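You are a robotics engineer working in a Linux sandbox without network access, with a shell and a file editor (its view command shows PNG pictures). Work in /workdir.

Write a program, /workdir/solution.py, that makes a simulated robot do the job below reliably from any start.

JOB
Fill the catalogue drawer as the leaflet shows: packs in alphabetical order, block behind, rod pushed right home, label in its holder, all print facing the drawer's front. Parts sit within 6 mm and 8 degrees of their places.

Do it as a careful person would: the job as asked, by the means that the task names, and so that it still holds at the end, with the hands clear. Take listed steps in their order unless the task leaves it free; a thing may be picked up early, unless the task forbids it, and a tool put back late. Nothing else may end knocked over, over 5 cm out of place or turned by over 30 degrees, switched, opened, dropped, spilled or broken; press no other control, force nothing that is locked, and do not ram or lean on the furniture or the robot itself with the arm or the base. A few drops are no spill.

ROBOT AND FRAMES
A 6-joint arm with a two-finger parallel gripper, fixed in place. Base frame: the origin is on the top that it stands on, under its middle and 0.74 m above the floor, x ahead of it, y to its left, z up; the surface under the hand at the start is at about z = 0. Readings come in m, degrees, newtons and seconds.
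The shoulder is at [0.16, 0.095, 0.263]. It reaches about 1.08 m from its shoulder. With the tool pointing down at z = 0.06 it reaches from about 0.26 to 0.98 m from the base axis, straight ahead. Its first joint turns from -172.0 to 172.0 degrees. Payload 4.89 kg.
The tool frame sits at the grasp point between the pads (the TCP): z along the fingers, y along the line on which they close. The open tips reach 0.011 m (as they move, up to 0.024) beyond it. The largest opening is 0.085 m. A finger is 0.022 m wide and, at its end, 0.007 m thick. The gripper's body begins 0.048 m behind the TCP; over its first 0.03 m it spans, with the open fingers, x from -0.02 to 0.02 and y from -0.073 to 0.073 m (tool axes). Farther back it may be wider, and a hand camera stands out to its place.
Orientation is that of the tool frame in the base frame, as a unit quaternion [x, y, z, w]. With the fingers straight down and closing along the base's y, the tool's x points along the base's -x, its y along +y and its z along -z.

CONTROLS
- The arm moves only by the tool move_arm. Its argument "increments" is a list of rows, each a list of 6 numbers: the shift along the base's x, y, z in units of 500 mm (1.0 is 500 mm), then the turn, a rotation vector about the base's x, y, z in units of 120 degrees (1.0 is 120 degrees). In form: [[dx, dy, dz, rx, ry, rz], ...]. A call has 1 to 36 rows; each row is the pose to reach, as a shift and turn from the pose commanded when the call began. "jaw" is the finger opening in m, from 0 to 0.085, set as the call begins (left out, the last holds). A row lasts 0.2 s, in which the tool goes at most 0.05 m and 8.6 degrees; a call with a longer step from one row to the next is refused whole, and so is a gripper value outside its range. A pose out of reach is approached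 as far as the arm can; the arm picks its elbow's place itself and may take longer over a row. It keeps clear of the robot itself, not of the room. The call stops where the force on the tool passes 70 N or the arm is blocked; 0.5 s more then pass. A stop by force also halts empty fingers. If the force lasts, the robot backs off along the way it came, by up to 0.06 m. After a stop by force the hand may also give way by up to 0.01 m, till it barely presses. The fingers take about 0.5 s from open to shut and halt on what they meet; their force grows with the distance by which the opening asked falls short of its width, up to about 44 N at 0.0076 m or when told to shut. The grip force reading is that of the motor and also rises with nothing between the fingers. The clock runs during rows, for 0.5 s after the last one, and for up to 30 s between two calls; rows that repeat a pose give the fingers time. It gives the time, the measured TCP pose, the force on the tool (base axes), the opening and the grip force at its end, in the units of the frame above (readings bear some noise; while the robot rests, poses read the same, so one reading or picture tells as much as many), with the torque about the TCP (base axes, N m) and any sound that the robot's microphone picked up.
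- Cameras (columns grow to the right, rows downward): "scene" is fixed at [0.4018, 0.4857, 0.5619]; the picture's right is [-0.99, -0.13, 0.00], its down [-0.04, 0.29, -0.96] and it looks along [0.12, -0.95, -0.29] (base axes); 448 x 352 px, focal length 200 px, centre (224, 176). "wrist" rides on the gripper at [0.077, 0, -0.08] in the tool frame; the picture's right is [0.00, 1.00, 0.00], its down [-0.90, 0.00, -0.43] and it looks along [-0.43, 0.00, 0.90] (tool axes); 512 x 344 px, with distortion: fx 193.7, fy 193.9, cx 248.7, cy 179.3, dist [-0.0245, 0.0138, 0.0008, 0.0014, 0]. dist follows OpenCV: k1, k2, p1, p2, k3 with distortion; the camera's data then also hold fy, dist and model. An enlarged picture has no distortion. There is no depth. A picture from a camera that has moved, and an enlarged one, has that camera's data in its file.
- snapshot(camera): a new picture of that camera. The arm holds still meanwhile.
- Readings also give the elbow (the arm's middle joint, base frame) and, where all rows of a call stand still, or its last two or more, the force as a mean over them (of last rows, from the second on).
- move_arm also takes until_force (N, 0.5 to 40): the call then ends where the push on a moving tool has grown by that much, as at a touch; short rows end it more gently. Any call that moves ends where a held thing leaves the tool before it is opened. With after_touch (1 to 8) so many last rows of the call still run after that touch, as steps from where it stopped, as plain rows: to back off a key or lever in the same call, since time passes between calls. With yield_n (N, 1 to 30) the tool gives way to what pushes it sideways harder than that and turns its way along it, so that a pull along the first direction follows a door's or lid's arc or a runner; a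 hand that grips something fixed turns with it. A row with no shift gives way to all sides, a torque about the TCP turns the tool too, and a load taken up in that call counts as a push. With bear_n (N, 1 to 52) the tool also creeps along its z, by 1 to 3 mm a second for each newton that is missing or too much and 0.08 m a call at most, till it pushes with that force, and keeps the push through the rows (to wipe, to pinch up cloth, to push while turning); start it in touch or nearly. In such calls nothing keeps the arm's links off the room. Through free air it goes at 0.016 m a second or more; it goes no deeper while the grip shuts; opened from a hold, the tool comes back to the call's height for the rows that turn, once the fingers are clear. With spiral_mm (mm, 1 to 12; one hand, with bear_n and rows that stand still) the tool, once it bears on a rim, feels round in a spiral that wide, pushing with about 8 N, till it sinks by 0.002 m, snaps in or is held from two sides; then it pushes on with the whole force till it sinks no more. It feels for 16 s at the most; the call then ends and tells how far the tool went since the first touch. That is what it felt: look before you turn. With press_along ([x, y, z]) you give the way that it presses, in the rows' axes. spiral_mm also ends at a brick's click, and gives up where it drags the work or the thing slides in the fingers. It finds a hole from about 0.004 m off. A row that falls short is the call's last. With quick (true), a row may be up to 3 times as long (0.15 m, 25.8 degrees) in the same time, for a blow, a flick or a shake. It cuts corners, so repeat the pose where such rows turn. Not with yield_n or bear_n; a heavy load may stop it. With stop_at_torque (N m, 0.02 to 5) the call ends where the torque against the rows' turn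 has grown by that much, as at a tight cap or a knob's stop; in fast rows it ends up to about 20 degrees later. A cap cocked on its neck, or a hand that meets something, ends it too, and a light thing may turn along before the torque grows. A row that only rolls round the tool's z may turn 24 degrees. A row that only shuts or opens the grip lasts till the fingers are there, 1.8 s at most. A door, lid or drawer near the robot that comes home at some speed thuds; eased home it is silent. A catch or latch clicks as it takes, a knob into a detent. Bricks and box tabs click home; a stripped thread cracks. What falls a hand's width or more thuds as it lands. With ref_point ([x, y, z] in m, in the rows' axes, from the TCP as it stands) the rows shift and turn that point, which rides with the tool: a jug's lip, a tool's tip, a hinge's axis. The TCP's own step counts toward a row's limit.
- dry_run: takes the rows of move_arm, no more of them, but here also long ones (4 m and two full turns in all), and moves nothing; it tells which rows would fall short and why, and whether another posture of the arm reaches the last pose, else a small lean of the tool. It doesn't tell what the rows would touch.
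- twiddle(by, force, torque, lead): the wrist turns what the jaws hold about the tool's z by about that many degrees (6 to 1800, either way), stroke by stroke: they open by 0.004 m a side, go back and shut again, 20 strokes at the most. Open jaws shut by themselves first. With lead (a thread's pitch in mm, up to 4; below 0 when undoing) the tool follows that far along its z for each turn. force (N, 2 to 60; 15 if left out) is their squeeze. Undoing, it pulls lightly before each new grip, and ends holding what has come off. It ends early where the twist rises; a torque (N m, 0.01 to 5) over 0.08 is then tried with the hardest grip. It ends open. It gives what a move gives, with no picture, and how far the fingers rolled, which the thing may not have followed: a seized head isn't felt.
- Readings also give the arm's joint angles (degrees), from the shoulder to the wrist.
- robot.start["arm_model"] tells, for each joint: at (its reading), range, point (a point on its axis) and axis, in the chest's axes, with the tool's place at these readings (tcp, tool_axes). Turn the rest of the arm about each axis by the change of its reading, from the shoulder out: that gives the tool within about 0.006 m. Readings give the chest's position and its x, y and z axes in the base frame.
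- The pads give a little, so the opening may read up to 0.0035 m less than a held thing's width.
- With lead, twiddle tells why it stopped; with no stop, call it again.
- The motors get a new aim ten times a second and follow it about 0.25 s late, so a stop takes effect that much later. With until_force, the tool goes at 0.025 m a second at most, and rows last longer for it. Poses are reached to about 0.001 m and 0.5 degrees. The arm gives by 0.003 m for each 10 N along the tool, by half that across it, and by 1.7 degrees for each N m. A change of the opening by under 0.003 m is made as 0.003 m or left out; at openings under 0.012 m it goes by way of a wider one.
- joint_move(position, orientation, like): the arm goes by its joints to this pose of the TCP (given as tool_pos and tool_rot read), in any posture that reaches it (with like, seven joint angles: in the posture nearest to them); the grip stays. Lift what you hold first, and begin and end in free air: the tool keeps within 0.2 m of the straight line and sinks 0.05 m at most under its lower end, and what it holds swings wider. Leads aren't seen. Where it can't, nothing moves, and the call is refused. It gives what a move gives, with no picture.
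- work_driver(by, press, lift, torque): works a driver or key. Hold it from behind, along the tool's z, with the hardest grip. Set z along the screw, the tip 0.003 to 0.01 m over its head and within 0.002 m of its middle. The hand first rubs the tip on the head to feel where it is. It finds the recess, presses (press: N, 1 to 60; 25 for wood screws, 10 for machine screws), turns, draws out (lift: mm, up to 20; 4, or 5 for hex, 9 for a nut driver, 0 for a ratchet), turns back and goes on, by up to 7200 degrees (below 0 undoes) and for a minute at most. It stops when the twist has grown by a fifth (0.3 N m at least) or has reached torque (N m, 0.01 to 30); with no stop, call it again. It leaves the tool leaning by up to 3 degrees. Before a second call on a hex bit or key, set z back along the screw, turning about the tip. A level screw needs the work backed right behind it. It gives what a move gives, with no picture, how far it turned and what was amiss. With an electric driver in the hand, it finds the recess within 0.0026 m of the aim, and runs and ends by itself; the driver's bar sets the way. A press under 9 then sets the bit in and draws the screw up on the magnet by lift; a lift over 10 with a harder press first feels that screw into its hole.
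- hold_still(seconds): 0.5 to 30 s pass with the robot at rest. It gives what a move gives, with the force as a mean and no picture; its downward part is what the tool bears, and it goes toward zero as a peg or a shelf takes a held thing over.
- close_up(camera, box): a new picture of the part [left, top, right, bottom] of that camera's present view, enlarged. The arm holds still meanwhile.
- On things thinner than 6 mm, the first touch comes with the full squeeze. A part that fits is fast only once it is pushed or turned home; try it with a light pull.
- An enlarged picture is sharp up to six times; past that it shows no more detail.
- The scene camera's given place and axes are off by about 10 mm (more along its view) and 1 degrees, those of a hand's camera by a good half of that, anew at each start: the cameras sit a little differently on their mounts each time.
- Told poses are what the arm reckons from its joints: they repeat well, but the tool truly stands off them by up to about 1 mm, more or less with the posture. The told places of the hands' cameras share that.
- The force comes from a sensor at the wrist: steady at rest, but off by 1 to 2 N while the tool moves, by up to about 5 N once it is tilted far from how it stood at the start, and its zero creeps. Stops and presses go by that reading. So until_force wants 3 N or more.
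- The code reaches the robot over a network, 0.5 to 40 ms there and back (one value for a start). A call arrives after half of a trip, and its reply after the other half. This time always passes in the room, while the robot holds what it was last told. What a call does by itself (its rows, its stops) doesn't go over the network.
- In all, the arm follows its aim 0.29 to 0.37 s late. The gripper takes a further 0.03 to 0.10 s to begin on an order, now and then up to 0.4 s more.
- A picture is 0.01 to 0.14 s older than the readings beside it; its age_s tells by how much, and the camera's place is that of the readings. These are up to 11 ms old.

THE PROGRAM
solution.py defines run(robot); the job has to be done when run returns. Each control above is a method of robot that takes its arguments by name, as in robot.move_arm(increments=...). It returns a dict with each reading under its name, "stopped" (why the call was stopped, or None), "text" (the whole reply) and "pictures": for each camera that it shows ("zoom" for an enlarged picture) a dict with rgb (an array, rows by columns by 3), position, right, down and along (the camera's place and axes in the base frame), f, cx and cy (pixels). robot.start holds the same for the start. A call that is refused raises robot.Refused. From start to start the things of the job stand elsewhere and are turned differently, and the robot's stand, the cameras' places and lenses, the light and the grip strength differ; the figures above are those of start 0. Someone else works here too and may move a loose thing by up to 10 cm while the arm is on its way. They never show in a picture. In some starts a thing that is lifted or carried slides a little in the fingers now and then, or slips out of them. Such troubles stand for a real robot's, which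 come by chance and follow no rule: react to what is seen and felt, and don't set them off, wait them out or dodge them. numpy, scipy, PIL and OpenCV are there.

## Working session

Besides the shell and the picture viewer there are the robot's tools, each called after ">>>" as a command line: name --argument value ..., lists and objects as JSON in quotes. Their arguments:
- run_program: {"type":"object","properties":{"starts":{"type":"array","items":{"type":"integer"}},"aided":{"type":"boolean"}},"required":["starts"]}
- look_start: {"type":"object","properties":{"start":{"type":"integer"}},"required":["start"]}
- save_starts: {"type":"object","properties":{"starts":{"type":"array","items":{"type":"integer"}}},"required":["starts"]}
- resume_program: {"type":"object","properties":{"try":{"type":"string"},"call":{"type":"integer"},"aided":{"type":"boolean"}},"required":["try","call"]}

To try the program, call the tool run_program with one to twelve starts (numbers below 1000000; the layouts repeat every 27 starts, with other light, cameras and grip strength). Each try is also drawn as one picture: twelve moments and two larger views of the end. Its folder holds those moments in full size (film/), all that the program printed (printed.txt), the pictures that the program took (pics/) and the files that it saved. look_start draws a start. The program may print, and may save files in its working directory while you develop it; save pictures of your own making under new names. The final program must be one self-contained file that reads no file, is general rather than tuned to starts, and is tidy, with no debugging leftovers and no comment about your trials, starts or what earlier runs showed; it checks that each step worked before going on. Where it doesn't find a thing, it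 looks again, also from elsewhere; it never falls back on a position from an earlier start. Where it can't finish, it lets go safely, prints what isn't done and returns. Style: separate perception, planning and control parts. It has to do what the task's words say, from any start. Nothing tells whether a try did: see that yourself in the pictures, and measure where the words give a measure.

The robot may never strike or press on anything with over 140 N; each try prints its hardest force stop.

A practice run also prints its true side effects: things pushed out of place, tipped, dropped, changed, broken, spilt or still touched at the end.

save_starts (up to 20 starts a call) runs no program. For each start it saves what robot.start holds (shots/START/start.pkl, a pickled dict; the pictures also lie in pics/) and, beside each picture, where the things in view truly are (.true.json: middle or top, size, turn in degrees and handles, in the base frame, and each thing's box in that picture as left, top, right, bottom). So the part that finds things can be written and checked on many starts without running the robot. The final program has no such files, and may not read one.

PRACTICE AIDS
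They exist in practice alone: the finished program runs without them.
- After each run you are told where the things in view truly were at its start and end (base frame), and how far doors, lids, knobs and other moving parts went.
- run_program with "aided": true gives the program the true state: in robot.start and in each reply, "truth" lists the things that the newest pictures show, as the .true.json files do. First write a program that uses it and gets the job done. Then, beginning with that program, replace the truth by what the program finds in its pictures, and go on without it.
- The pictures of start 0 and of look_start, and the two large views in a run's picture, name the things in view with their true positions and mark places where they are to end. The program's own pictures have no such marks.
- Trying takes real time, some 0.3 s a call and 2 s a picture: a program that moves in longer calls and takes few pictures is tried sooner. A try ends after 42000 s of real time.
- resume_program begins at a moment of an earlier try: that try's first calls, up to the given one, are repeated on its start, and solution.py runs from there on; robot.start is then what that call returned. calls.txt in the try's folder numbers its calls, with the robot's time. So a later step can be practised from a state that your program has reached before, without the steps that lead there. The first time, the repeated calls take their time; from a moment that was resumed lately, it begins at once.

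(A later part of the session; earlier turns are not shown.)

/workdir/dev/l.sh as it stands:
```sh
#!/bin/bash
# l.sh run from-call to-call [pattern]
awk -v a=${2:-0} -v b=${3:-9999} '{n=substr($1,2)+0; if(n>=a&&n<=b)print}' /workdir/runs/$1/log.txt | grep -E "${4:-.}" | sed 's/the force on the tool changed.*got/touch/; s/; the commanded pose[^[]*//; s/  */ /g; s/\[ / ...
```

View /workdir/runs/074_start199/film.png

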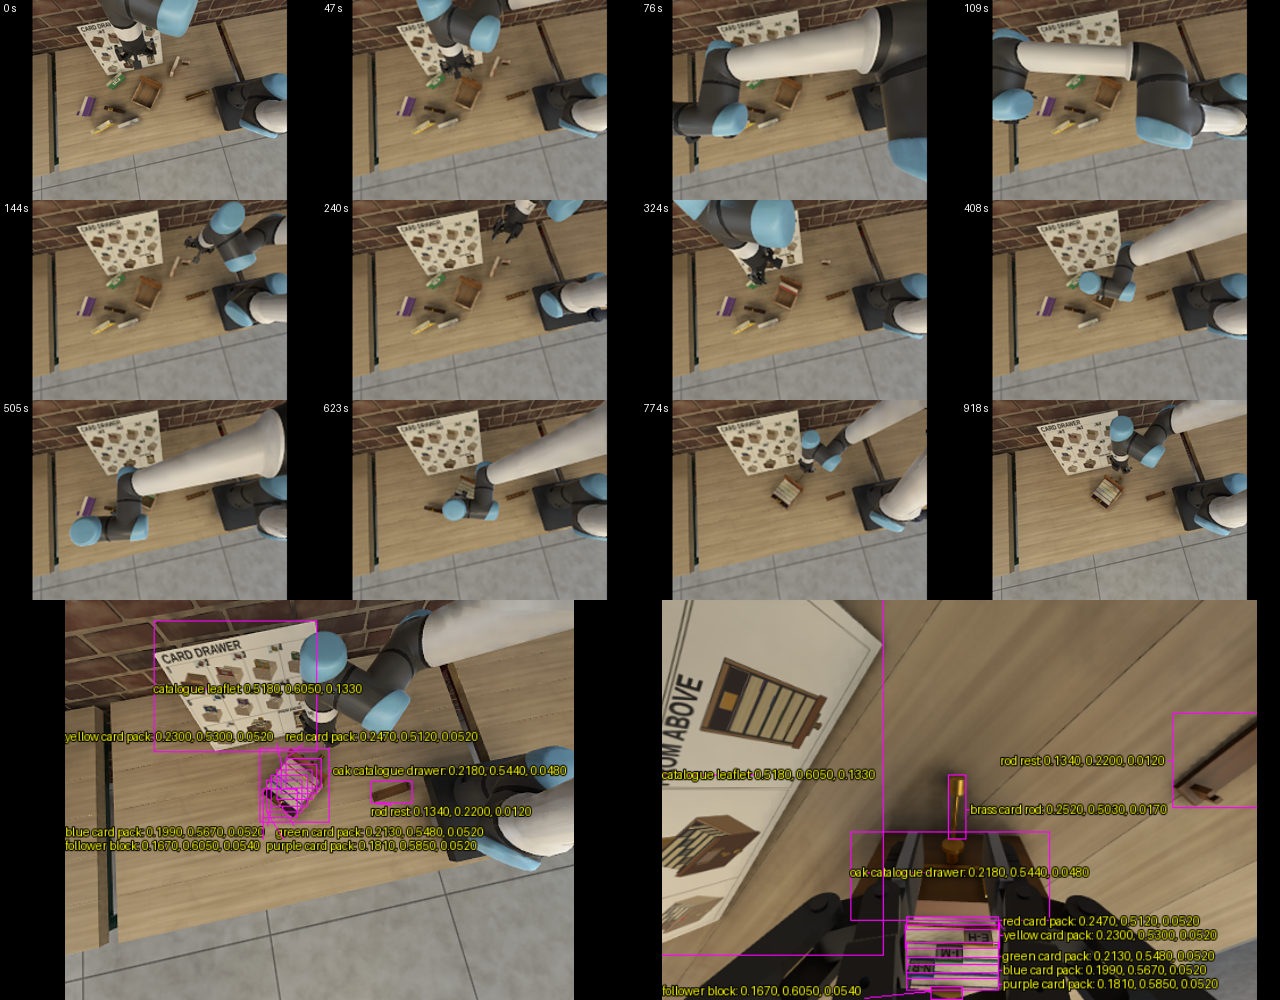

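```bash
cd /workdir && sed -n 1,347p src/d_plan.py
```

```text
# ============================================================================
# Planning
# ============================================================================

CRUISE = 0.115  # height at which the hand and its load pass over everything loose
OPEN = 0.085


class Kinematics:
    """Closed-form kinematics of the arm, elbow up; sizes are taken from its model."""

    def __init__(self, start):
        model = start["arm_model"]
        point = np.array(model["point"]) + start["chest position"]
        tcp = np.array(model["tcp"]) + start["chest position"]
        side = np.array(model["axis"][1])
        in_plane = np.eye(3) - np.outer(side, side)
        self.shoulder = point[0]
        self.upper = np.linalg.norm(in_plane @ (point[3] - point[1]))
        self.fore = np.linalg.norm(in_plane @ (point[4] - point[3]))
        self.offset = side @ (point[5] - point[0])
        self.wrist = abs((tcp - point[5]) @ model["axis"][5])
        self.hand = abs((tcp - point[5]) @ model["axis"][6])
        limits = np.delete(np.array(model["range"]), 2, axis=0)
        self.low = np.maximum(limits[:, 0] + 2.0, [-180, -180, 14, -180, 20, -180])
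        self.high = np.minimum(limits[:, 1] - 2.0, [120, 180, 180, 280, 160, 180])

    def joints(self, pose, strict=True):
        """Joint angles that give this tool pose; if there are none, None (strict) or the nearest."""
        centre = pose[:3, 3] - self.hand * pose[:3, 2] - self.shoulder
        radius = max(np.hypot(centre[0], centre[1]), self.offset)
        swing = bearing(centre) - np.degrees(np.arcsin(self.offset / radius))
        m = (turn("z", -swing) @ pose @ DOWN)[:3, :3]
        pitch = np.arctan2(m[0, 2], m[2, 2])
        out = np.sqrt(radius ** 2 - self.offset ** 2) - self.wrist * np.cos(pitch)
        high = centre[2] + self.wrist * np.sin(pitch)
        cosine = (out ** 2 + high ** 2 - self.upper ** 2 - self.fore ** 2) / (2 * self.upper * self.fore)
        if strict and (cosine >= 1 or radius < self.offset + 0.04):
            return None
        cosine = np.clip(cosine, -1, 1)
        elbow = np.arccos(cosine)
        lift = np.arctan2(out, high) - np.arctan2(self.fore * np.sin(elbow), self.upper + self.fore * cosine)
        angles = np.degrees([0, lift, elbow, lift + elbow - pitch, np.pi / 2 + np.arcsin(np.clip(m[1, 2], -1, 1)),
                             -np.arctan2(m[1, 0], m[1, 1])])
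        angles[0] = swing
        return angles if not strict or np.all((angles >= self.low) & (angles <= self.high)) else None

    def chain(self, angles):
        """The tool pose, and the places of the elbow and the three wrist joints."""
        swing, lift, elbow, bend, tilt, roll = angles
        at_elbow = frame(position=self.shoulder) @ turn("z", swing) @ turn("y", lift) @ shift(z=self.upper)
        first = at_elbow @ turn("y", elbow) @ shift(z=self.fore) @ turn("y", -bend)
        second = first @ shift(y=self.offset)
        third = second @ shift(x=self.wrist)
        tool = third @ turn("x", 90 - tilt) @ turn("z", -roll) @ DOWN @ shift(z=self.hand)
        return tool, np.array([link[:3, 3] for link in (at_elbow, first, second, third)])

    def pose(self, angles):
        return self.chain(angles)[0]


@functools.lru_cache(64)
def hand_balls(gap):
    """Balls (x, y, z, radius) in the tool frame that outline the gripper and its camera."""
    half, tip = gap / 2 / MM, tip_reach(gap) / MM
    finger = [(11, out, up) for out in (0, 7) for up in (0, 9, 18, 28)]
    finger += [(7, 14.5, up) for up in (8, 18, 30)] + [(19.5, 3, 38), (19.5, 18, 40), (19.5, 33, 48), (19.5, 10, 55)]
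    balls = [(x, side * (half + out), tip - up, 0) for wide, out, up in finger
             for x in (-wide, 0, wide) for side in (-1, 1)]
    balls += [(0, y, -68, 23) for y in (-52, -26, 0, 26, 52)] + [(0, y, -95, 25) for y in (-48, 48)]
    balls += [(-39, 0, -94, 23), (-39, 0, -122, 23), (83, 0, -93, 20), (85, 0, -110, 20), (55, 0, -118, 22)]
    return np.array(balls + [(0, 0, z, 46) for z in (-115, -150, -190)]) * MM


def lowest(pose, balls):
    return (apply(pose, balls[:, :3])[:, 2] - balls[:, 3]).min()


class Room:
    """The free space for the arm, at one finger opening and perhaps with a thing in the hand."""

    def __init__(self, world, kinematics, gap, held=None, in_hand=None, ignore=()):
        self.kinematics, self.balls = kinematics, hand_balls(gap)
        self.fingers = len(self.balls)
        if held is not None:
            load = np.c_[apply(in_hand, held.shape.points), np.abs(held.shape.radii)]
            self.balls = np.vstack([self.balls, load[::1 + len(load) // 110]])
        self.distances = Boxes(world.solids(held, *ignore) + world.bounds()).distances

    def lowest(self, pose):
        return lowest(pose, self.balls)

    def clearance(self, pose):
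        """The least gap of hand, load and arm at this tool pose; below zero if it cannot be taken."""
        angles = self.kinematics.joints(pose)
        if angles is None:
            return -1.0
        elbow, first, second, third = self.kinematics.chain(angles)[1]
        links = np.vstack([np.linspace(elbow, first, 7), second, third])
        hand, radii = apply(pose, self.balls[:, :3]), self.balls[:, 3]
        upper_arm = np.linspace(self.kinematics.shoulder, elbow, 8) + second - first
        to_self = np.linalg.norm(hand[:, None] - upper_arm, axis=2).min(1) - radii - 0.08
        return min((self.distances(hand) - radii).min(), to_self.min(),
                   self.distances(np.vstack([links, upper_arm[4:]])).min() - 0.078,
                   (hand[:, 2] - radii)[:self.fingers].min(), links[:, 2].min() - 0.09)

    def along(self, *poses):
        """The least clearance on straight lines through these poses."""
        least = min(self.clearance(pose) for pose in poses)
        for first, second in zip(poses, poses[1:]):
            for share in np.linspace(0, 1, 2 + int(apart(first, second)[0] / 0.012))[1:-1]:
                if least < 0:
                    return least
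                least = min(least, self.clearance(blend(first, second, share)))
        return least

    def way_out(self, pose, margin=MM, height=CRUISE):
        """Poses that lead from this one up to cruising height, or None."""
        if self.clearance(pose) < margin:
            return None
        rise = max(height + 0.006 - self.lowest(pose), 0.02)
        outward = unit((pose[:3, 3] - self.kinematics.shoulder) * (1, 1, 0))
        backward = -pose[:3, 2] * (1, 1, 0)
        asides = (rise * backward, 0 * outward, -0.08 * outward, 0.08 * outward)
        options = [(lead, rise * UP + aside) for lead in (0.015 * UP, -0.025 * pose[:3, 2]) for aside in asides]
        options += [(0.015 * UP, 0.025 * UP + 0.7 * aside, rise * UP + aside)
                    for aside in (0.08 * outward, 0.15 * outward, 0.15 * backward)]
        for offsets in options:
            way = [frame(position=offset) @ pose for offset in offsets]
            if self.clearance(way[-1]) > 0.008 and self.along(pose, *way) >= margin:
                return way
        return None

    def routes(self, start, goal):
        """Free ways, as lists of poses, between two poses at cruising height; the plainest first."""
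        if self.clearance(goal) < 0:
            return
        ends = [self.kinematics.joints(start, strict=False), self.kinematics.joints(goal)]
        slack = [(pose, min(self.clearance(pose), self.lowest(pose) - CRUISE + 0.02) - 3 * MM) for pose in (start, goal)]

        def free(pose):
            margin = min(0.015, *(gap + 0.1 * apart(pose, end)[0] for end, gap in slack))
            return min(self.clearance(pose), self.lowest(pose) - CRUISE + 0.02) > margin

        def leg(first, second):
            poses = [self.kinematics.pose(angles) for angles in
                     np.linspace(first, second, 3 + int(np.abs((second - first) * (1, 1, 1, 0.5, 0.5, 0.3)).max() / 1.5))]
            return poses if all(free(pose) for pose in poses[::5] + poses) else None

        def detours():
            yield []
            for height in (0.04, 0.1, 0.2):
                yield [self.kinematics.joints(shift(z=height) @ self.kinematics.pose(np.mean(ends, axis=0)))]
                yield [self.kinematics.joints(shift(z=height) @ pose) for pose in (start, goal)]
            for lift, elbow in ((5, 88), (-8, 108), (-22, 118)):
                tucked = [np.array([np.clip(end[0], -70, 90), lift, elbow, lift + elbow, 90, end[5]]) for end in ends]
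                yield tucked
            generator = np.random.default_rng(0)
            for _ in range(150):
                yield [end + (high - end) * generator.uniform(-0.2, 1.2, 6) + generator.normal(0, 6, 6)
                       for end, high in zip(ends, tucked)]

        for vias in detours():
            if all(via is not None for via in vias):
                stops = [ends[0], *vias, ends[1]]
                legs = list(itertools.takewhile(bool, map(leg, stops, stops[1:])))
                if len(legs) == len(vias) + 1:
                    yield [pose for poses in legs for pose in poses[1:]]


class Grip:
    """A way to hold a thing: the tool's pose on it, and the width between the pads.

    The fingers come down tilted about their closing line and rolled about the thing's length.
    A thing with a foot (y, z from the seat) rocks on it into line with rolled pads as they shut.
    For a thin thing, the fingertips feel their way down to what it lies on.
    """

    def __init__(self, seat, width, depth, tilt=0, roll=0, spare=0.016, cost=0.0, foot=None, thin=False):
        edge, below = foot or (0, 0)
        sway = below * np.sin(np.radians(abs(roll)))
        level = seat @ turn("y", tilt) @ DOWN @ shift(z=depth + 0.7 * sway - tip_reach(width))
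        self.approach = about(seat @ shift(0, -np.sign(roll) * edge, -below), turn("x", roll)) @ level
        self.hold = level if foot else self.approach
        self.width, self.roll, self.thin = width, roll, thin
        self.opening = min(width + spare + 2 * sway, OPEN)
        self.cost = cost + abs(tilt) / 15 + abs(roll) / (3 if foot else 15) + (spare < 0.012)

    def in_hand(self, tool, pose):
        """How a thing sits in the tool frame once the pads, shut on it at these poses, have centred it."""
        return from_twist(to_twist(inverse(tool) @ pose @ self.approach) * (1, 0, 1, 0, 1, 0)) @ inverse(self.hold)

    def suits(self, pose):
        """Whether the fingers point well down, and the hand clears the table, when the thing has this pose."""
        tool = pose @ self.approach
        return tool[2, 2] < -0.48 and lowest(tool, hand_balls(self.opening)) > MM


def sides(x, z, headings=(0, 180)):
    """Seats for a grip at a point of a thing, with the camera on either side."""
    return [shift(x, 0, z) @ turn("z", heading) for heading in headings]


def pack_grips():
    """From above; the shallow ones reach into a narrow gap."""
    return [Grip(seat, PACK_THICKNESS, (depth - abs(tilt) / 10) * MM, tilt, roll, spare, 12 - depth, (0.012, PACK_HEIGHT))
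            for seat in sides(0, PACK_HEIGHT) for tilt in (0, 10, -10, 20, -20, 30, -30)
            for roll in (0, 6, -6, 12, -12, 18, -18) for depth, spare in ((12, 0.018), (12, 0.008), (7, 0.005))]


def block_grips():
    return [Grip(seat, width, 15 * MM, tilt, roll, cost=cost, foot=(0.012, BLOCK_HEIGHT))
            for headings, width, cost, rolls in (((0, 180), 18 * MM, 0, (0, 8, -8)), ((90, 270), 32 * MM, 1, [0]))
            for seat in sides(0, BLOCK_HEIGHT, headings) for tilt in (0, 12, -12, 24, -24) for roll in rolls]


def follower_grips():
    """Deep on the block's handle, to move it along the drawer."""
    return [Grip(seat, 18 * MM, (18 - abs(tilt) / 5) * MM, tilt, spare=0.012)
            for seat in sides(0, BLOCK_HEIGHT) for tilt in (0, 12, -12, 24, -24)]


def label_grips():
    """By its faces; where the hand has no room for that, by its ends."""
    tilts = (0, 10, -10, 20, -20, 30, -30)
    return [Grip(seat, 2 * MM, (10 - abs(tilt) / 10) * MM, tilt, roll, foot=(0, LABEL_HEIGHT))
            for seat in sides(0, LABEL_HEIGHT) for tilt in tilts for roll in (0, 4, -4, 8, -8)
            ] + [Grip(seat, LABEL_WIDTH, (10 - abs(tilt) / 10) * MM, tilt, spare=0.012, cost=7)
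                 for seat in sides(0, LABEL_HEIGHT, (90, 270)) for tilt in (*tilts, 42, -42)]


def rod_grips():
    """For threading: near the middle, with the camera over the point."""
    return [Grip(*sides(x, 0, [180]), 5 * MM, 3.3 * MM + deeper - abs(tilt) * 0.2 * MM, tilt, roll, cost=-200 * deeper)
            for x, tilt in ((0, 0), (-0.008, 10)) for roll in range(-48, 49, 12) for deeper in (0, 4 * MM)]


def knob_grips():
    """The hand leans back, so that the camera clears the drawer."""
    return [Grip(*sides(-0.09, 0, [heading]), 16 * MM, 2 * MM, tilt)
            for heading, tilt in ((180, 15), (180, 25), (0, 0), (0, -10), (0, -20))]


def drawer_grips():
    """On the front's top, beside the label and across from the first tab."""
    return [Grip(shift(y=INNER_FRONT / 2) @ seat, INNER_FRONT, (11 - abs(tilt) / 5) * MM, tilt, spare=0.012)
            for seat in sides(0.05, FRONT_HEIGHT) for tilt in (0, 15, -15)]


def edge_grips(width, slants):
    """For a lying label: across this width of it, with the fingers' lowest corners down on the table."""
    return [Grip(shift(z=LABEL_HEIGHT / 2) @ turn("x", face) @ seat @ shift(x=-4 * MM * np.sign(tilt)), width,
                 (0.6 - 11 * np.sin(np.radians(abs(tilt)))) / np.cos(np.radians(tilt)) * MM, tilt, thin=True)
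            for face in (90, -90) for seat in sides(0, 0, (90, 270) if width == LABEL_WIDTH else (0, 180))
            for tilt in slants]


def lying_label_grips():
    """Those at a slant from its printed side and top, which can stand it up in its holder."""
    return [grip for grip in edge_grips(LABEL_WIDTH, (35, -35, 44, -44, 52, -52)) if grip.hold[1, 2] > 0 > grip.hold[2, 2]]


def shifting_grips(world, thing):
    """Grips for carrying a thing that lies awkwardly. One at a slant can also turn it by a quarter."""
    slants = (0, 20, -20, 35, -35, 45, -45, 58, -58)
    if thing is world.label:
        return edge_grips(LABEL_WIDTH, (*slants[1:], 52, -52)) + edge_grips(LABEL_HEIGHT, slants[1:5]) + [
            Grip(half @ seat, 2 * MM, 8 * MM, tilt) for half in (np.eye(4), half_turns(LABEL_HEIGHT)[0])
            for seat in sides(0, LABEL_HEIGHT) for tilt in slants[:3]]
    if thing is world.rod:
        return [Grip(seat, 5 * MM, depth * MM - 11 * MM * np.tan(np.radians(abs(tilt))), tilt, roll, spare,
                     cost=(20 + 2 * abs(tilt)) * abs(x + 0.03) - depth / 2)
                for x in (-0.06, -0.03, 0, 0.03) for seat in sides(x, 0) for depth in (3, 5, 7) for tilt in slants
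                for rolls, spare in (((0, 24, -24, 38, -38), 0.016), ((10, -10), 0.007)) for roll in rolls
                ] + [Grip(seat, 16 * MM, 4 * MM, tilt) for seat in sides(-0.088, 0) for tilt in slants[:3]]
    (_, (half, _, height)), tab = thing.shape.solids[:2]
    grips, middle = [], shift(z=height / 2)
    for angle, aside, seat in itertools.product(range(0, 360, 15), (0, -0.03, 0.03), sides(0, 0)):
        ray = turn("y", angle) @ shift(x=aside)
        inside = (np.abs(apply(ray, np.outer(np.arange(75) * MM, UP))) < (half, 1, height / 2)).all(1)
        if inside.sum() > 20:
            reach = np.flatnonzero(inside)[-1] * MM
            grips += [Grip(middle @ ray @ shift(z=reach) @ seat, PACK_THICKNESS, depth, 0, roll, spare, 20 * abs(aside))
                      for depth, spare, roll in ((0.02, 0.016, 0), (0.01, 0.006, 0), (0.009, 0.016, 18), (0.009, 0.016, -18))]
    for x, face, seat, tilt in itertools.product((0, -0.02, 0.02, -0.04, 0.04), (90, -90), sides(0, 0), slants):
        grip = Grip(shift(x) @ middle @ turn("x", face) @ seat, height, MM, tilt, cost=20 * abs(x))
        hangs_down = apply(inverse(grip.hold), thing.shape.corners)[:, 2].min() > -0.04
        if hangs_down and abs(grip.hold[0, 3] - tab[:, 0].mean()) > 0.031:
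            grips.append(grip)
    if thing is world.block:
        grips += [Grip(seat, width, MM, tilt, cost=-abs(tilt) / 15 + abs(abs(tilt) - 45) / 30)
                  for headings, width in (((0, 180), 18 * MM), ((90, 270), 32 * MM))
                  for seat in sides(0, 0.08, headings) for tilt in (*slants, 75, -75, 90, -90, 110, -110)]
    return grips


def stages(world, thing):
    """Ways to set a thing down, the handiest first. The label is turned face up by letting it topple."""
    if thing is world.label:
        toppling = shift(z=2 * MM) @ turn("x", -14)
        return (FACE_UP,), (toppling, toppling @ half_turns(LABEL_HEIGHT)[1]), (FACE_DOWN,)
    if thing is world.rod:
        return (tuple(shift(z=drop * MM) @ thing.stances[-1] for drop in (0, 3, 6)),)
    return thing.stances, ON_END, FLAT


def slot(rank):
    """Where the pack of this rank, or after them the block, stands in the drawer."""
    return shift(0, INNER_FRONT + (12.8 + 24.8 * rank) * MM, FLOOR)


def rod_at(inserted, droop=0):
    """The rod in the drawer's frame, with this length of it past the front's face; its knob may hang down."""
    hole = shift(0, INNER_FRONT / 2, HOLE_HEIGHT) @ turn("x", droop)
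    return hole @ shift(y=inserted - ROD_HALF - INNER_FRONT / 2) @ turn("z", 90)


ROD_STARTED, ROD_THREADED, ROD_HOME = 47 * MM, 152 * MM, 2 * ROD_HALF - KNOB_LENGTH
DROOP = 3.5  # of a rod that is only started in its hole
LABEL_PLACE = shift(0, HOLDER_MIDDLE, HOLDER_SEAT)
LABEL_OVERRUN = 7 * MM  # how far past its place the label may go in feeling for the holder's side


def pack_course(rank):
    """A pack goes in leaning back on its heel, which leaves room for the finger before it."""
    leaning, room = slot(rank) @ about(shift(y=PACK_THICKNESS / 2), turn("x", -12)), (24 if rank < 4 else 13) * MM
    return [shift(0, back, up) @ leaning for back, up in ((room + 0.003, CRUISE), (room, 0.003), (0, 0.003), (0, 0.001))]


def block_course():
    """The block comes down over the back wall, which is lower than the packs, and then moves up to them."""
    return [shift(0, back, up) @ slot(5) for back, up in
            ((0.014, CRUISE), (0.014, 0.06), (0.0008, 0.057), (0.0008, 0.003), (0, 0.003), (0, 0.001))]


def rod_course():
    """The rod is first held over the drawer, from where the camera sees both."""
    return [shift(z=up) @ rod_at(inserted) for inserted, up in
            ((0.1, CRUISE + 0.02), (-0.035, CRUISE), (-0.035, 0), (-0.005, 0), (ROD_STARTED, 0))]


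def knob_course():
    return [rod_at(ROD_STARTED - 8 * MM, DROOP), rod_at(ROD_STARTED), rod_at(ROD_THREADED)]
```

```bash
cd /workdir && sed -n '397,422p' runs/074_start199/calls.txt | cut -c1-260
```

```text
397 759.1 s move_arm
398 760.8 s move_arm
399 767.7 s move_arm
400 769.4 s move_arm
401 771.5 s move_arm
402 773.8 s move_arm
403 776.1 s move_arm
404 778.5 s move_arm
405 780.8 s move_arm
406 783.1 s move_arm
407 785.0 s move_arm
408 787.0 s move_arm
409 788.8 s move_arm
410 791.7 s move_arm
411 793.4 s move_arm
412 793.5 s dry_run
413 795.2 s move_arm
414 795.2 s close_up
415 795.5 s close_up
416 795.7 s dry_run
417 797.4 s move_arm
418 799.1 s move_arm
419 805.7 s move_arm
420 807.2 s move_arm
421 809.2 s move_arm
422 812.1 s move_arm
```

```bash
cd /workdir && dev/l.sh 074_start204 285 325 | cut -c1-150; echo; dev/l.sh 074_start206 440 640 'STEP|SETBACK|hand|gripped|touch |pull|measure|accept rod|settled' | cut -c1-150
```

```text
[285 512] accept drawer [0.68] [265.09 480.01 48.96] 1.9 T[264. 480. 48.] y2.0 t0
[286 512] measure rod 0.5 [1.18 0.42 -0.01 -0. -0. -0.07] R[0.5 -50.4 13. ] y0.0 t3
[292 530] gripped rod 0.0148 [-1.4 -0.5 0.6] [-0.04 0.13 -1.66 -0.16 0.12 0.02]
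[294 535] feed [0.77 -3.93 -0.41] [0. 13.47 0. ]
[295 537] feed [0.79 -3.23 -0.21] [0. 26.94 0. ]
[296 539] feed [0.8 -2.83 0.29] [0. 40.41 0. ]
[297 542] feed [1.09 -3.14 -0.11] [0. 53.88 0. ]
[298 543] STOP row 4: the held thing left the tool[0.5, -0.3, 3.8] [0.2706, 0.321, 0.0434] 0.0
[298 543] feed [1.91 0.13 3.2 ] [0.09 67.35 0. ]
[305 553] accept drawer [0.52] [264.78 480.02 49.01] 2.0 T[264. 480. 48.] y2.0 t0
[306 553] measure rod 0.43 [-3.12 0.77 0. -0. 0. -0.48] R[0.5 5.6 16. ] y-2.0 t24
[306 553] SETBACK the rod is stuck on its way through the packs
[309 555] accept drawer [0.55] [264.98 479.8 48.98] 1.9 T[264. 480. 48.] y2.0 t0
[310 555] measure rod 0.43 [0.23 0.68 0. -0. 0. -0.39] R[0.5 5.6 16. ] y-2.0 t24
[315 567] gripped rod 0.0155 [0.6 0.2 0.6] [0.36 0.55 0.37 0.17 0.12 0.09]
[317 571] feed [-0.25 -4.5 0.99] [0. 12.92 0. ]
[318 573] feed [-1.03 -3.97 0.69] [0. 25.85 0.06]
[319 576] feed [-1.57 -4.95 -1.11] [-0.07 38.77 0.06]
[320 578] feed [-0.79 -5.47 -1.91] [-0.3 51.7 -0.04]

[440 786] accept rod [0.47] [241.03 -313. 5.29] -149.8 T[240. -314. 5.] y121.0 t2
[443 796] gripped rod 0.0048 [-0.6 0. 0.4] [-0.09 0.02 0.18 -0.1 0.04 0.24]
[452 811] hand rod 0.44 [3.17 1.17 1.02 0. 1.15 -0.4 ] gap 0.0048 [634.58 -52.34 19.62] nom [635.25 -49.02 18.6 ] T[635. -50. 19.] y148.0 t0
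[457 825] settled [0.37 0.01 0.66 -0.1 0.09 -0.21]
[458 827] touch 3.329757303858538 [1.3 2.09 -1.6 ]
[463 838] settled [-0.97 0.53 0.27 -0.12 1.93 -0.21]
[464 840] touch 2.5234052023892506 [0.73 1.86 -0. ]
[466 844] settled [-0.4 0.23 0.07 -0.03 -1.66 -0.21]
[467 846] touch -2.5304661407515168 [0.08 -0.89 -0.4 ]
[469 849] settled [-0.54 0.1 0.09 -0.05 3.47 -0.06]
[470 851] touch -2.4980733464656373 [0.31 -0.51 -0.1 ]
[472 855] settled [0.16 -0.02 0.01 0.05 -3.41 -0.05]
[473 856] touch -2.605742522458737 [-0.05 -0.5 0.1 ]
[478 867] settled [-0.71 3.36 -0.14 -0. 0.03 -0.21]
[479 868] touch -2.68988003820414 [-0.01 -0.36 -0.6 ]
[485 881] settled [-0.04 -2.69 -0.13 -0. 0.03 -0.06]
[486 883] touch -2.4315024405584946 [-0.25 -0.74 -0.1 ]
[492 895] settled [-0.15 3.97 0.76 -0.12 1.93 -0.21]
[493 897] touch -2.3790013154986327 [-0.41 0.1 0.2 ]
[496 903] settled [0.45 3.49 -0.33 -0.14 -1.86 -0.21]
[497 904] touch -2.107206466802167 [-0.18 -0.47 -0.9 ]
[500 910] settled [-0.14 -2.88 -0.02 -0.18 1.84 -0.06]
[501 912] touch -1.7280452187409674 [-0.24 0.2 -0. ]
[507 925] settled [0.33 -3.18 -0.42 -0.07 -1.5 0.05]
[508 926] touch -1.9219306017333182 [-0.2 -0.83 -0.1 ]
[510 930] settled [-0.32 2.91 -0.31 -0.15 3.53 0.04]
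[511 932] touch -1.6212544776328248 [0.97 -0.81 0.6 ]
[517 944] settled [-0.21 2.69 1. 0.05 -3.41 0.05]
[518 946] touch -2.1351642171093257 [0.39 -0.82 0.4 ]
[521 952] settled [-0.46 -2.84 0.11 -0.04 3.73 -0.06]
[522 955] touch 3.4148190043364335 [-0.54 0.49 -0.6 ]
[528 968] settled [-0.99 -3.15 0.51 0.1 -3.31 -0.15]
[529 970] touch -1.8301439614399757 [-0.03 -0.14 0.1 ]
[534 984] SETBACK the rod does not find the hole
[547 1001] accept rod [0.42 0.32 0.09] [725.73 -108.92 5.3 ] -122.0 T[726. -109. 5.] y148.0 t2
[559 1015] accept rod [0.43] [726.26 -108.58 5.31] -122.1 T[726. -109. 5.] y148.0 t2
[562 1026] gripped rod 0.0048 [-1. -0.1 0.6] [-0.39 -0.14 0.3 0.17 0.11 -0.05]
[571 1040] hand rod 0.41 [3.75 1.04 1.03 0. 1.45 -0.35] gap 0.0048 [634.24 -52.39 19.63] nom [635.31 -48.65 18.6 ] T[635. -50. 19.] y149.0 t1
[574 1048] settled [-0.32 0.53 -0.17 -0.07 -0.1 -0.16]
[575 1051] touch 2.464008022233566 [-0.41 -0.48 0.3 ]
[581 1063] settled [0.07 0.41 -0.5 -0.15 1.65 -0.16]
[582 1066] touch 6.351782264932951 [0.73 -2.14 -0.4 ]
[584 1070] pull [1.22 2.98 -0.9 ]
[589 1080] STEP thread_rod cpu 124
[595 1086] measure rod 0.41 [-1.03 -0.46 -0.01 -0. -0. -0.26] R[-0.3 -52. 13. ] y0.0 t3
[601 1105] gripped rod 0.0148 [-0.1 -0.2 3.2] [0.03 -0. -1.02 -0.04 0.01 -0.17]
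[614 1125] measure rod 0.36 [-0.38 -0.14 -0.01 0. -0. -0.69] R[0.7 -1.2 16. ] y-1.0 t13
[614 1125] SETBACK the rod is stuck on its way through the packs
[618 1127] measure rod 0.39 [0.32 -1.32 -0.02 -0. -0. -1.07] R[0.7 -1.2 16. ] y-1.0 t13
[623 1139] gripped rod 0.016 [0. -0.2 0.5] [0.04 0.08 -0.08 0.04 -0.06 -0.04]
[637 1162] measure rod 0.41 [0.39 -1.47 -0. -0. -0. -1.23] R[0.4 55.7 17. ] y0.0 t13
[637 1162] STEP push_rod cpu 127
```

```bash
cd /workdir && dev/l.sh 074_start206 440 475 | cut -c1-170;  dev/l.sh 074_start206 517 535 | cut -c1-170; dev/l.sh 074_start206 571 590 | cut -c1-170; ls runs/074_start206/ | head -50; cat dev/hooks.py
```

```text
[440 786] accept rod [0.47] [241.03 -313. 5.29] -149.8 T[240. -314. 5.] y121.0 t2
[443 796] gripped rod 0.0048 [-0.6 0. 0.4] [-0.09 0.02 0.18 -0.1 0.04 0.24]
[448 803] accept drawer [0.46] [525.19 -227.65 49.86] 148.4 T[527. -226. 48.] y149.0 t0
[452 811] hand rod 0.44 [3.17 1.17 1.02 0. 1.15 -0.4 ] gap 0.0048 [634.58 -52.34 19.62] nom [635.25 -49.02 18.6 ] T[635. -50. 19.] y148.0 t0
[457 825] settled [0.37 0.01 0.66 -0.1 0.09 -0.21]
[458 827] STOP row 11: touch [-3.2, -1.3, -1.4] [0.615, -0.0817, 0.0389] 0.0048
[458 827] touch 3.329757303858538 [1.3 2.09 -1.6 ]
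[463 838] settled [-0.97 0.53 0.27 -0.12 1.93 -0.21]
[464 840] STOP row 11: touch [-2.5, -1.1, -0.1] [0.6152, -0.0816, 0.0396] 0.0048
[464 840] touch 2.5234052023892506 [0.73 1.86 -0. ]
[466 844] settled [-0.4 0.23 0.07 -0.03 -1.66 -0.21]
[467 846] STOP row 7: touch [-0.4, 0.8, -0.3] [0.6187, -0.0764, 0.0392] 0.0048
[467 846] touch -2.5304661407515168 [0.08 -0.89 -0.4 ]
[469 849] settled [-0.54 0.1 0.09 -0.05 3.47 -0.06]
[470 851] STOP row 7: touch [-0.5, 0.2, -0.4] [0.6173, -0.078, 0.0394] 0.0048
[470 851] touch -2.4980733464656373 [0.31 -0.51 -0.1 ]
[472 855] settled [0.16 -0.02 0.01 0.05 -3.41 -0.05]
[473 856] STOP row 6: touch [-0.4, 0.6, 0.0] [0.6185, -0.0756, 0.0389] 0.0048
[473 856] touch -2.605742522458737 [-0.05 -0.5 0.1 ]
[517 944] settled [-0.21 2.69 1. 0.05 -3.41 0.05]
[518 946] STOP row 7: touch [-0.5, 0.9, 0.0] [0.6215, -0.078, 0.0398] 0.0048
[518 946] touch -2.1351642171093257 [0.39 -0.82 0.4 ]
[521 952] settled [-0.46 -2.84 0.11 -0.04 3.73 -0.06]
[522 955] STOP row 11: touch [-0.4, -1.1, -1.0] [0.6125, -0.0821, 0.0388] 0.0048
[522 955] touch 3.4148190043364335 [-0.54 0.49 -0.6 ]
[528 968] settled [-0.99 -3.15 0.51 0.1 -3.31 -0.15]
[529 970] STOP row 8: touch [-0.6, 0.1, -0.3] [0.616, -0.075, 0.0403] 0.0048
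[529 970] touch -1.8301439614399757 [-0.03 -0.14 0.1 ]
[531 973] SETDOWN rod [0.73 -0.11 0.01] [-0.03 0. 1. ]
[534 984] SETBACK the rod does not find the hole
[571 1040] hand rod 0.41 [3.75 1.04 1.03 0. 1.45 -0.35] gap 0.0048 [634.24 -52.39 19.63] nom [635.31 -48.65 18.6 ] T[635. -50. 19.] y149.0 t1
[574 1048] settled [-0.32 0.53 -0.17 -0.07 -0.1 -0.16]
[575 1051] STOP row 10: touch [-0.6, 0.4, 0.3] [0.6174, -0.0776, 0.0379] 0.0048
[575 1051] touch 2.464008022233566 [-0.41 -0.48 0.3 ]
[581 1063] settled [0.07 0.41 -0.5 -0.15 1.65 -0.16]
[582 1066] touch 6.351782264932951 [0.73 -2.14 -0.4 ]
[583 1068] feed [0.26 -2.9 -1.4 ] [0. 9.65 0. ]
[584 1070] pull [1.22 2.98 -0.9 ]
[585 1072] feed [0.78 -3.16 -0.6 ] [0. 11.09 0. ]
[586 1074] feed [0.74 -2.72 -1.9 ] [0. 22.19 0. ]
[587 1076] feed [-0.12 -3.24 -0.3 ] [0. 33.28 -0.33]
[589 1080] STEP thread_rod cpu 124
calls.txt
film
film.png
log.txt
pics
printed.txt
s004.pkl
s007.pkl
s010.pkl
s013.pkl
s016.pkl
s019.pkl
s022.pkl
s023.pkl
s026.pkl
s029.pkl
s032.pkl
s035.pkl
s039.pkl
s042.pkl
s045.pkl
s048.pkl
s051.pkl
s054.pkl
s057.pkl
s060.pkl
s063.pkl
s066.pkl
s069.pkl
s072.pkl
s075.pkl
s078.pkl
s081.pkl
s084.pkl
s087.pkl
s096.pkl
s099.pkl
s102.pkl
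s105.pkl
s108.pkl
s111.pkl
s119.pkl
s120.pkl
s129.pkl
s130.pkl
s133.pkl
s142.pkl
s145.pkl
s148.pkl
s151.pkl


# ---- development hooks
import pickle,time,sys
np.set_printoptions(precision=2,suppress=True,linewidth=200)
NAMES={'drawer':'oak catalogue drawer','block':'follower block','rod':'brass card rod','rod rest':'rod rest','label':'drawer label','label stand':'slotted label stand','leaflet':'catalogue leaflet',**{f'{c} pack':f'{c} card pack' for c in PACK_COLOURS}}
DEV=dict(n=0,calls=0,truth={},log=None,clock=0)
def tw(P): x=to_twist(P);return np.r_[x[:3]*1000,np.degrees(x[3:])]
def log(*a):
    if DEV['log'] is None: DEV['log']=open('log.txt','w')
    print(f"[{DEV['calls']} {DEV['clock']:.0f}]",*a,file=DEV['log'],flush=True)
def tr(name):
    t=DEV['truth'].get(NAMES[name]);return '' if t is None else f"T{np.array(t['centre'])*1000} y{t['yaw']} t{t['tilt']}"
def draw(shot,items,tag,solids=()):
    im=cv2.resize(np.clip(shot.rgb,0,255).astype('u1'),None,fx=2,fy=2,interpolation=cv2.INTER_CUBIC)
    for shape,pose in items:
        a=Aspect(shot,shape,pose,solids)
        for u in (shot.project(apply(pose,a.points))+.5)*2-.5: cv2.circle(im,tuple(np.round(u*16).astype(int)),14,(0,255,0),-1,cv2.LINE_AA,4)
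    cv2.imwrite(f"v{DEV['calls']:03d}_{tag.replace(' ','_')}.jpg",im[...,::-1])
class Spy:
    def __init__(s,r):
        s.r=r;s.start=r.start;s.Refused=r.Refused
        for t in r.start.get('truth') or []: DEV['truth'][t['name']]=t
    def __getattr__(s,n):
        def f(**k):
            r=getattr(s.r,n)(**k);DEV['calls']+=1;DEV['clock']=r.get('clock',DEV['clock']);DEV['reply']=r
            for t in r.get('truth') or []: DEV['truth'][t['name']]=t
            if r.get('stopped'): log('STOP',r['stopped'],r.get('force'),r.get('tool_pos'),r.get('finger_gap'))
            for l in r['text'].split('\n'):
                if any(w in l.lower() for w in('sound','heard','thud','click')): log('SOUND',l)
            return r
        return f
def wrap_(cls,name,after=None,before=None):
    old=getattr(cls,name)
    def f(s,*a,**k):
        b=before(s,*a,**k) if before else None
        r=old(s,*a,**k)
        if after: after(s,r,b,*a,**k)
        return r
    setattr(cls,name,f)
def _shot(s,r,b,*a,**k):
    DEV['shot']=r;p=list(DEV['reply']['pictures'].values())[0]
    pickle.dump(dict(pic=p,tool=r.tool,gap=s.arm.gap,offset=s.lens.offset,tone=s.lens.table_tone,poses={t.name:t.pose for t in s.world.things},in_hand=s.arm.in_hand,held=s.arm.held and s.arm.held.name,truth=DEV['reply'].get('truth')),open(f"s{DEV['calls']:03d}.pkl",'wb'))
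wrap_(Scout,'shoot',_shot)
def rel(*names):
    T=DEV['truth'];d=T.get(NAMES['drawer'])
    if not d: return ''
    D=shift(*d['centre'][:2])@turn('z',d['yaw'])@shift(y=-.0777)
    return ' '.join(f"R{np.round(apply(inverse(D),T[NAMES[n]]['centre'])*1000,1)} y{wrap(T[NAMES[n]]['yaw']-d['yaw'])} t{T[NAMES[n]]['tilt']}" for n in names if NAMES[n] in T)
def _acc(s,r,b,thing,shots,poses,*a):
    P=thing.pose if r else poses[0];sh,so=s.world.figure(thing)
    log(('accept' if r else 'REJECT')+'3'*(len(shots)>1),thing.name,np.sort([f[0] for f in DEV['fits']])[::-1][:3],apply(P,thing.shape.middle)*1000,round(bearing(P[:3,0]),1),*([P[2,:3]] if P[2,2]<.999 else []),tr(thing.name))
    for i,shot in enumerate(shots): draw(shot,[(sh,P)],thing.name+('' if r else '_no')+(str(i) if len(shots)>1 else ''),so)
wrap_(Scout,'adopt',_acc)
def _hand(s,r,b,*a):
    sc,shots,H=DEV['hand'];th=s.arm.held
    log('hand',th.name,round(sc,2),tw(s.arm.grip.hold@H),'gap',s.arm.gap,apply(s.arm.pose@H,th.shape.middle)*1000,'nom',apply(s.arm.pose@inverse(s.arm.grip.hold),th.shape.middle)*1000,tr(th.name));[draw(x,[(th.shape,s.arm.pose@H)],'hand'+'2'*i) for i,x in enumerate(shots)]
wrap_(Scout,'check_hand',_hand)
wrap_(Job,'persist',None,lambda s,step,*a:log('STEP',getattr(step,'__name__',None) or step.args,'cpu',round(time.process_time())))
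wrap_(Hands,'slide_drawer',None,lambda s,spot:log('SLIDE',tw(inverse(s.world.drawer.pose@shift(y=.078))@spot@shift(y=.078)),'cpu',round(time.process_time())))
wrap_(Hands,'set_down',None,lambda s,spot:log('SETDOWN',s.arm.held.name,spot[:3,3],spot[2,:3]))
wrap_(Arm,'can_run',lambda s,r,b,route:r or log('SHORT dry',s.planner.kinematics.joints(s.aim,False),s.planner.kinematics.joints(route[-1],False),DEV['reply']['text'][:150].replace(chr(10),'|')))
_si=Setback.__init__
def _sb(s,*a): _si(s,*a);log('SETBACK',a[0])
Setback.__init__=_sb
```

```bash
cd /workdir && for d in runs/0[4-7]*; do [ -f $d/log.txt ] && grep -q "\] touch" $d/log.txt && echo "$(basename $d) $(grep -E '\] (touch|pull) ' $d/log.txt | sed 's/\[ */[/g' | awk '{if($3=="touch")printf "%.1f(%s) ",$4,$6; else printf "P%s | ",$5}')"; done | cut -c1-170
```

```text
044_start102 3.6(-0.38) P2.77 | 
044_start104 6.7(-1.85) P1.45 | 
044_start106 0.9(-0.8) 5.8(-1.35) P1.87 | 
044_start111 2.6(-1.61) 6.7(-1.56) P1.41 | 
045_start106 6.6(-1.04) P2.26 | 
045_start108 2.4(2.21) 0.3(1.63) -2.6(-0.) -4.2(-0.87) -4.2(0.28) 0.2(0.83) -0.9(-0.24) -3.7(0.41) -3.9(-0.4) -2.5(0.62) -3.4(-0.5) -3.8(-0.22) -3.9(0.31) -4.0(-0.89) -3.
045_start109 6.1(-2.19) P2.91 | 
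045_start110 6.6(-0.06) P1.52 | 
045_start113 6.5(-1.85) P2.54 | 
045_start116 6.6(-1.91) P1.31 | 
045_start120 6.2(-1.02) P2. | 
047_start108 6.4(-2.2) P3.68 | 
047_start124 6.4(-1.48) P2.37 | 
048_start120 6.6(-2.69) P2.12 | 
048_start123 6.3(-1.79) P3.58 | 
054_start135 4.5(1.97) P3.57 | 
054_start136 6.5(-2.23) P2.12 | 
054_start137 6.2(-1.5) P2.39 | 
054_start138 6.2(-2.88) P2.89 | 
054_start139 6.3(-1.8) P4.07 | 
054_start140 7.2(-2.19) P2.15 | 
054_start142 6.9(-2.18) P1.81 | 
054_start144 6.1(2.72) P3.03 | 
054_start145 6.0(-0.99) P1.39 | 
057_start147 6.4(-1.95) P2.44 | 
057_start148 7.0(-1.75) P1.92 | 
057_start149 6.2(-2.88) P2.6 | 
057_start150 2.4(-0.3) 6.0(-0.88) P3.37 | 
057_start151 6.5(-2.18) P3.3 | 
057_start155 6.1(-2.18) P3.69 | 
057_start156 6.4(-1.92) P3.84 | 
057_start157 -0.3(-1.04) 6.5(0.93) P1.34 | 
057_start158 6.4(-2.03) P2.95 | 
064_start159 6.6(-2.45) P2.03 | 
064_start160 2.2(-0.44) 6.2(-0.39) P2.77 | 
064_start161 5.9(-1.92) P3.58 | 
064_start170 6.8(-2.15) P2.06 | 
064_start173 6.2(-1.72) P2.16 | 
064_start179 6.9(-2.) P2.74 | 
064_start180 6.5(-1.95) P4.04 | 
064_start181 1.7(-0.31) 6.2(-1.72) P1.36 | 
065_start159 6.4(-1.96) P1.79 | 
065_start161 1.5(-0.33) 6.1(-1.44) P4.1 | 
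065_start173 6.5(-0.95) P2.58 | 
065_start179 6.3(-1.44) P2.65 | 
065_start182 5.3(1.47) P1.95 | 
065_start183 6.6(-2.11) P3.67 | 
065_start184 6.6(0.04) P3.52 | 
065_start185 -0.3(0.23) 5.4(1.51) P3.3 | 
066_start186 6.5(-1.12) P4.12 | 
066_start187 -0.4(-0.06) 5.4(-0.62) P3.42 | 
066_start188 5.9(-1.67) P3.88 | 
066_start189 5.8(0.8) P2.53 | 
066_start190 6.3(-2.39) P3.3 | 
066_start191 6.6(-2.14) P4.49 | 
066_start192 5.1(1.26) P3.37 | 
066_start193 5.7(2.5) P2.8 | 
069_start194 4.3(2.91) P4.38 | 
069_start195 0.8(-0.67) 3.8(0.02) P4.52 | 
069_start196 6.0(-0.96) P1.85 | 
069_start197 6.6(-2.15) P3.18 | 
069_start198 5.5(-0.29) P2.42 | 
069_start200 5.4(-0.29) P1.92 | 
069_start201 6.2(-2.63) P2.61 | 
074_start194 6.3(-1.78) P4.06 | 
074_start195 1.6(1.08) 4.6(-0.41) P4.16 | 
074_start199 6.0(-0.36) P3.42 | 
074_start202 6.2(-0.37) P2.71 | 
074_start203 5.9(-2.23) P3.73 | 
074_start204 5.6(0.3) P3.85 | 
074_start205 6.3(-0.83) P3.08 | 
074_start206 3.3(2.09) 2.5(1.86) -2.5(-0.89) -2.5(-0.51) -2.6(-0.5) -2.7(-0.36) -2.4(-0.74) -2.4(0.1) -2.1(-0.47) -1.7(0.2) -1.9(-0.83) -1.6(-0.81) -2.1(-0.82) 3.4(0.49) 
```

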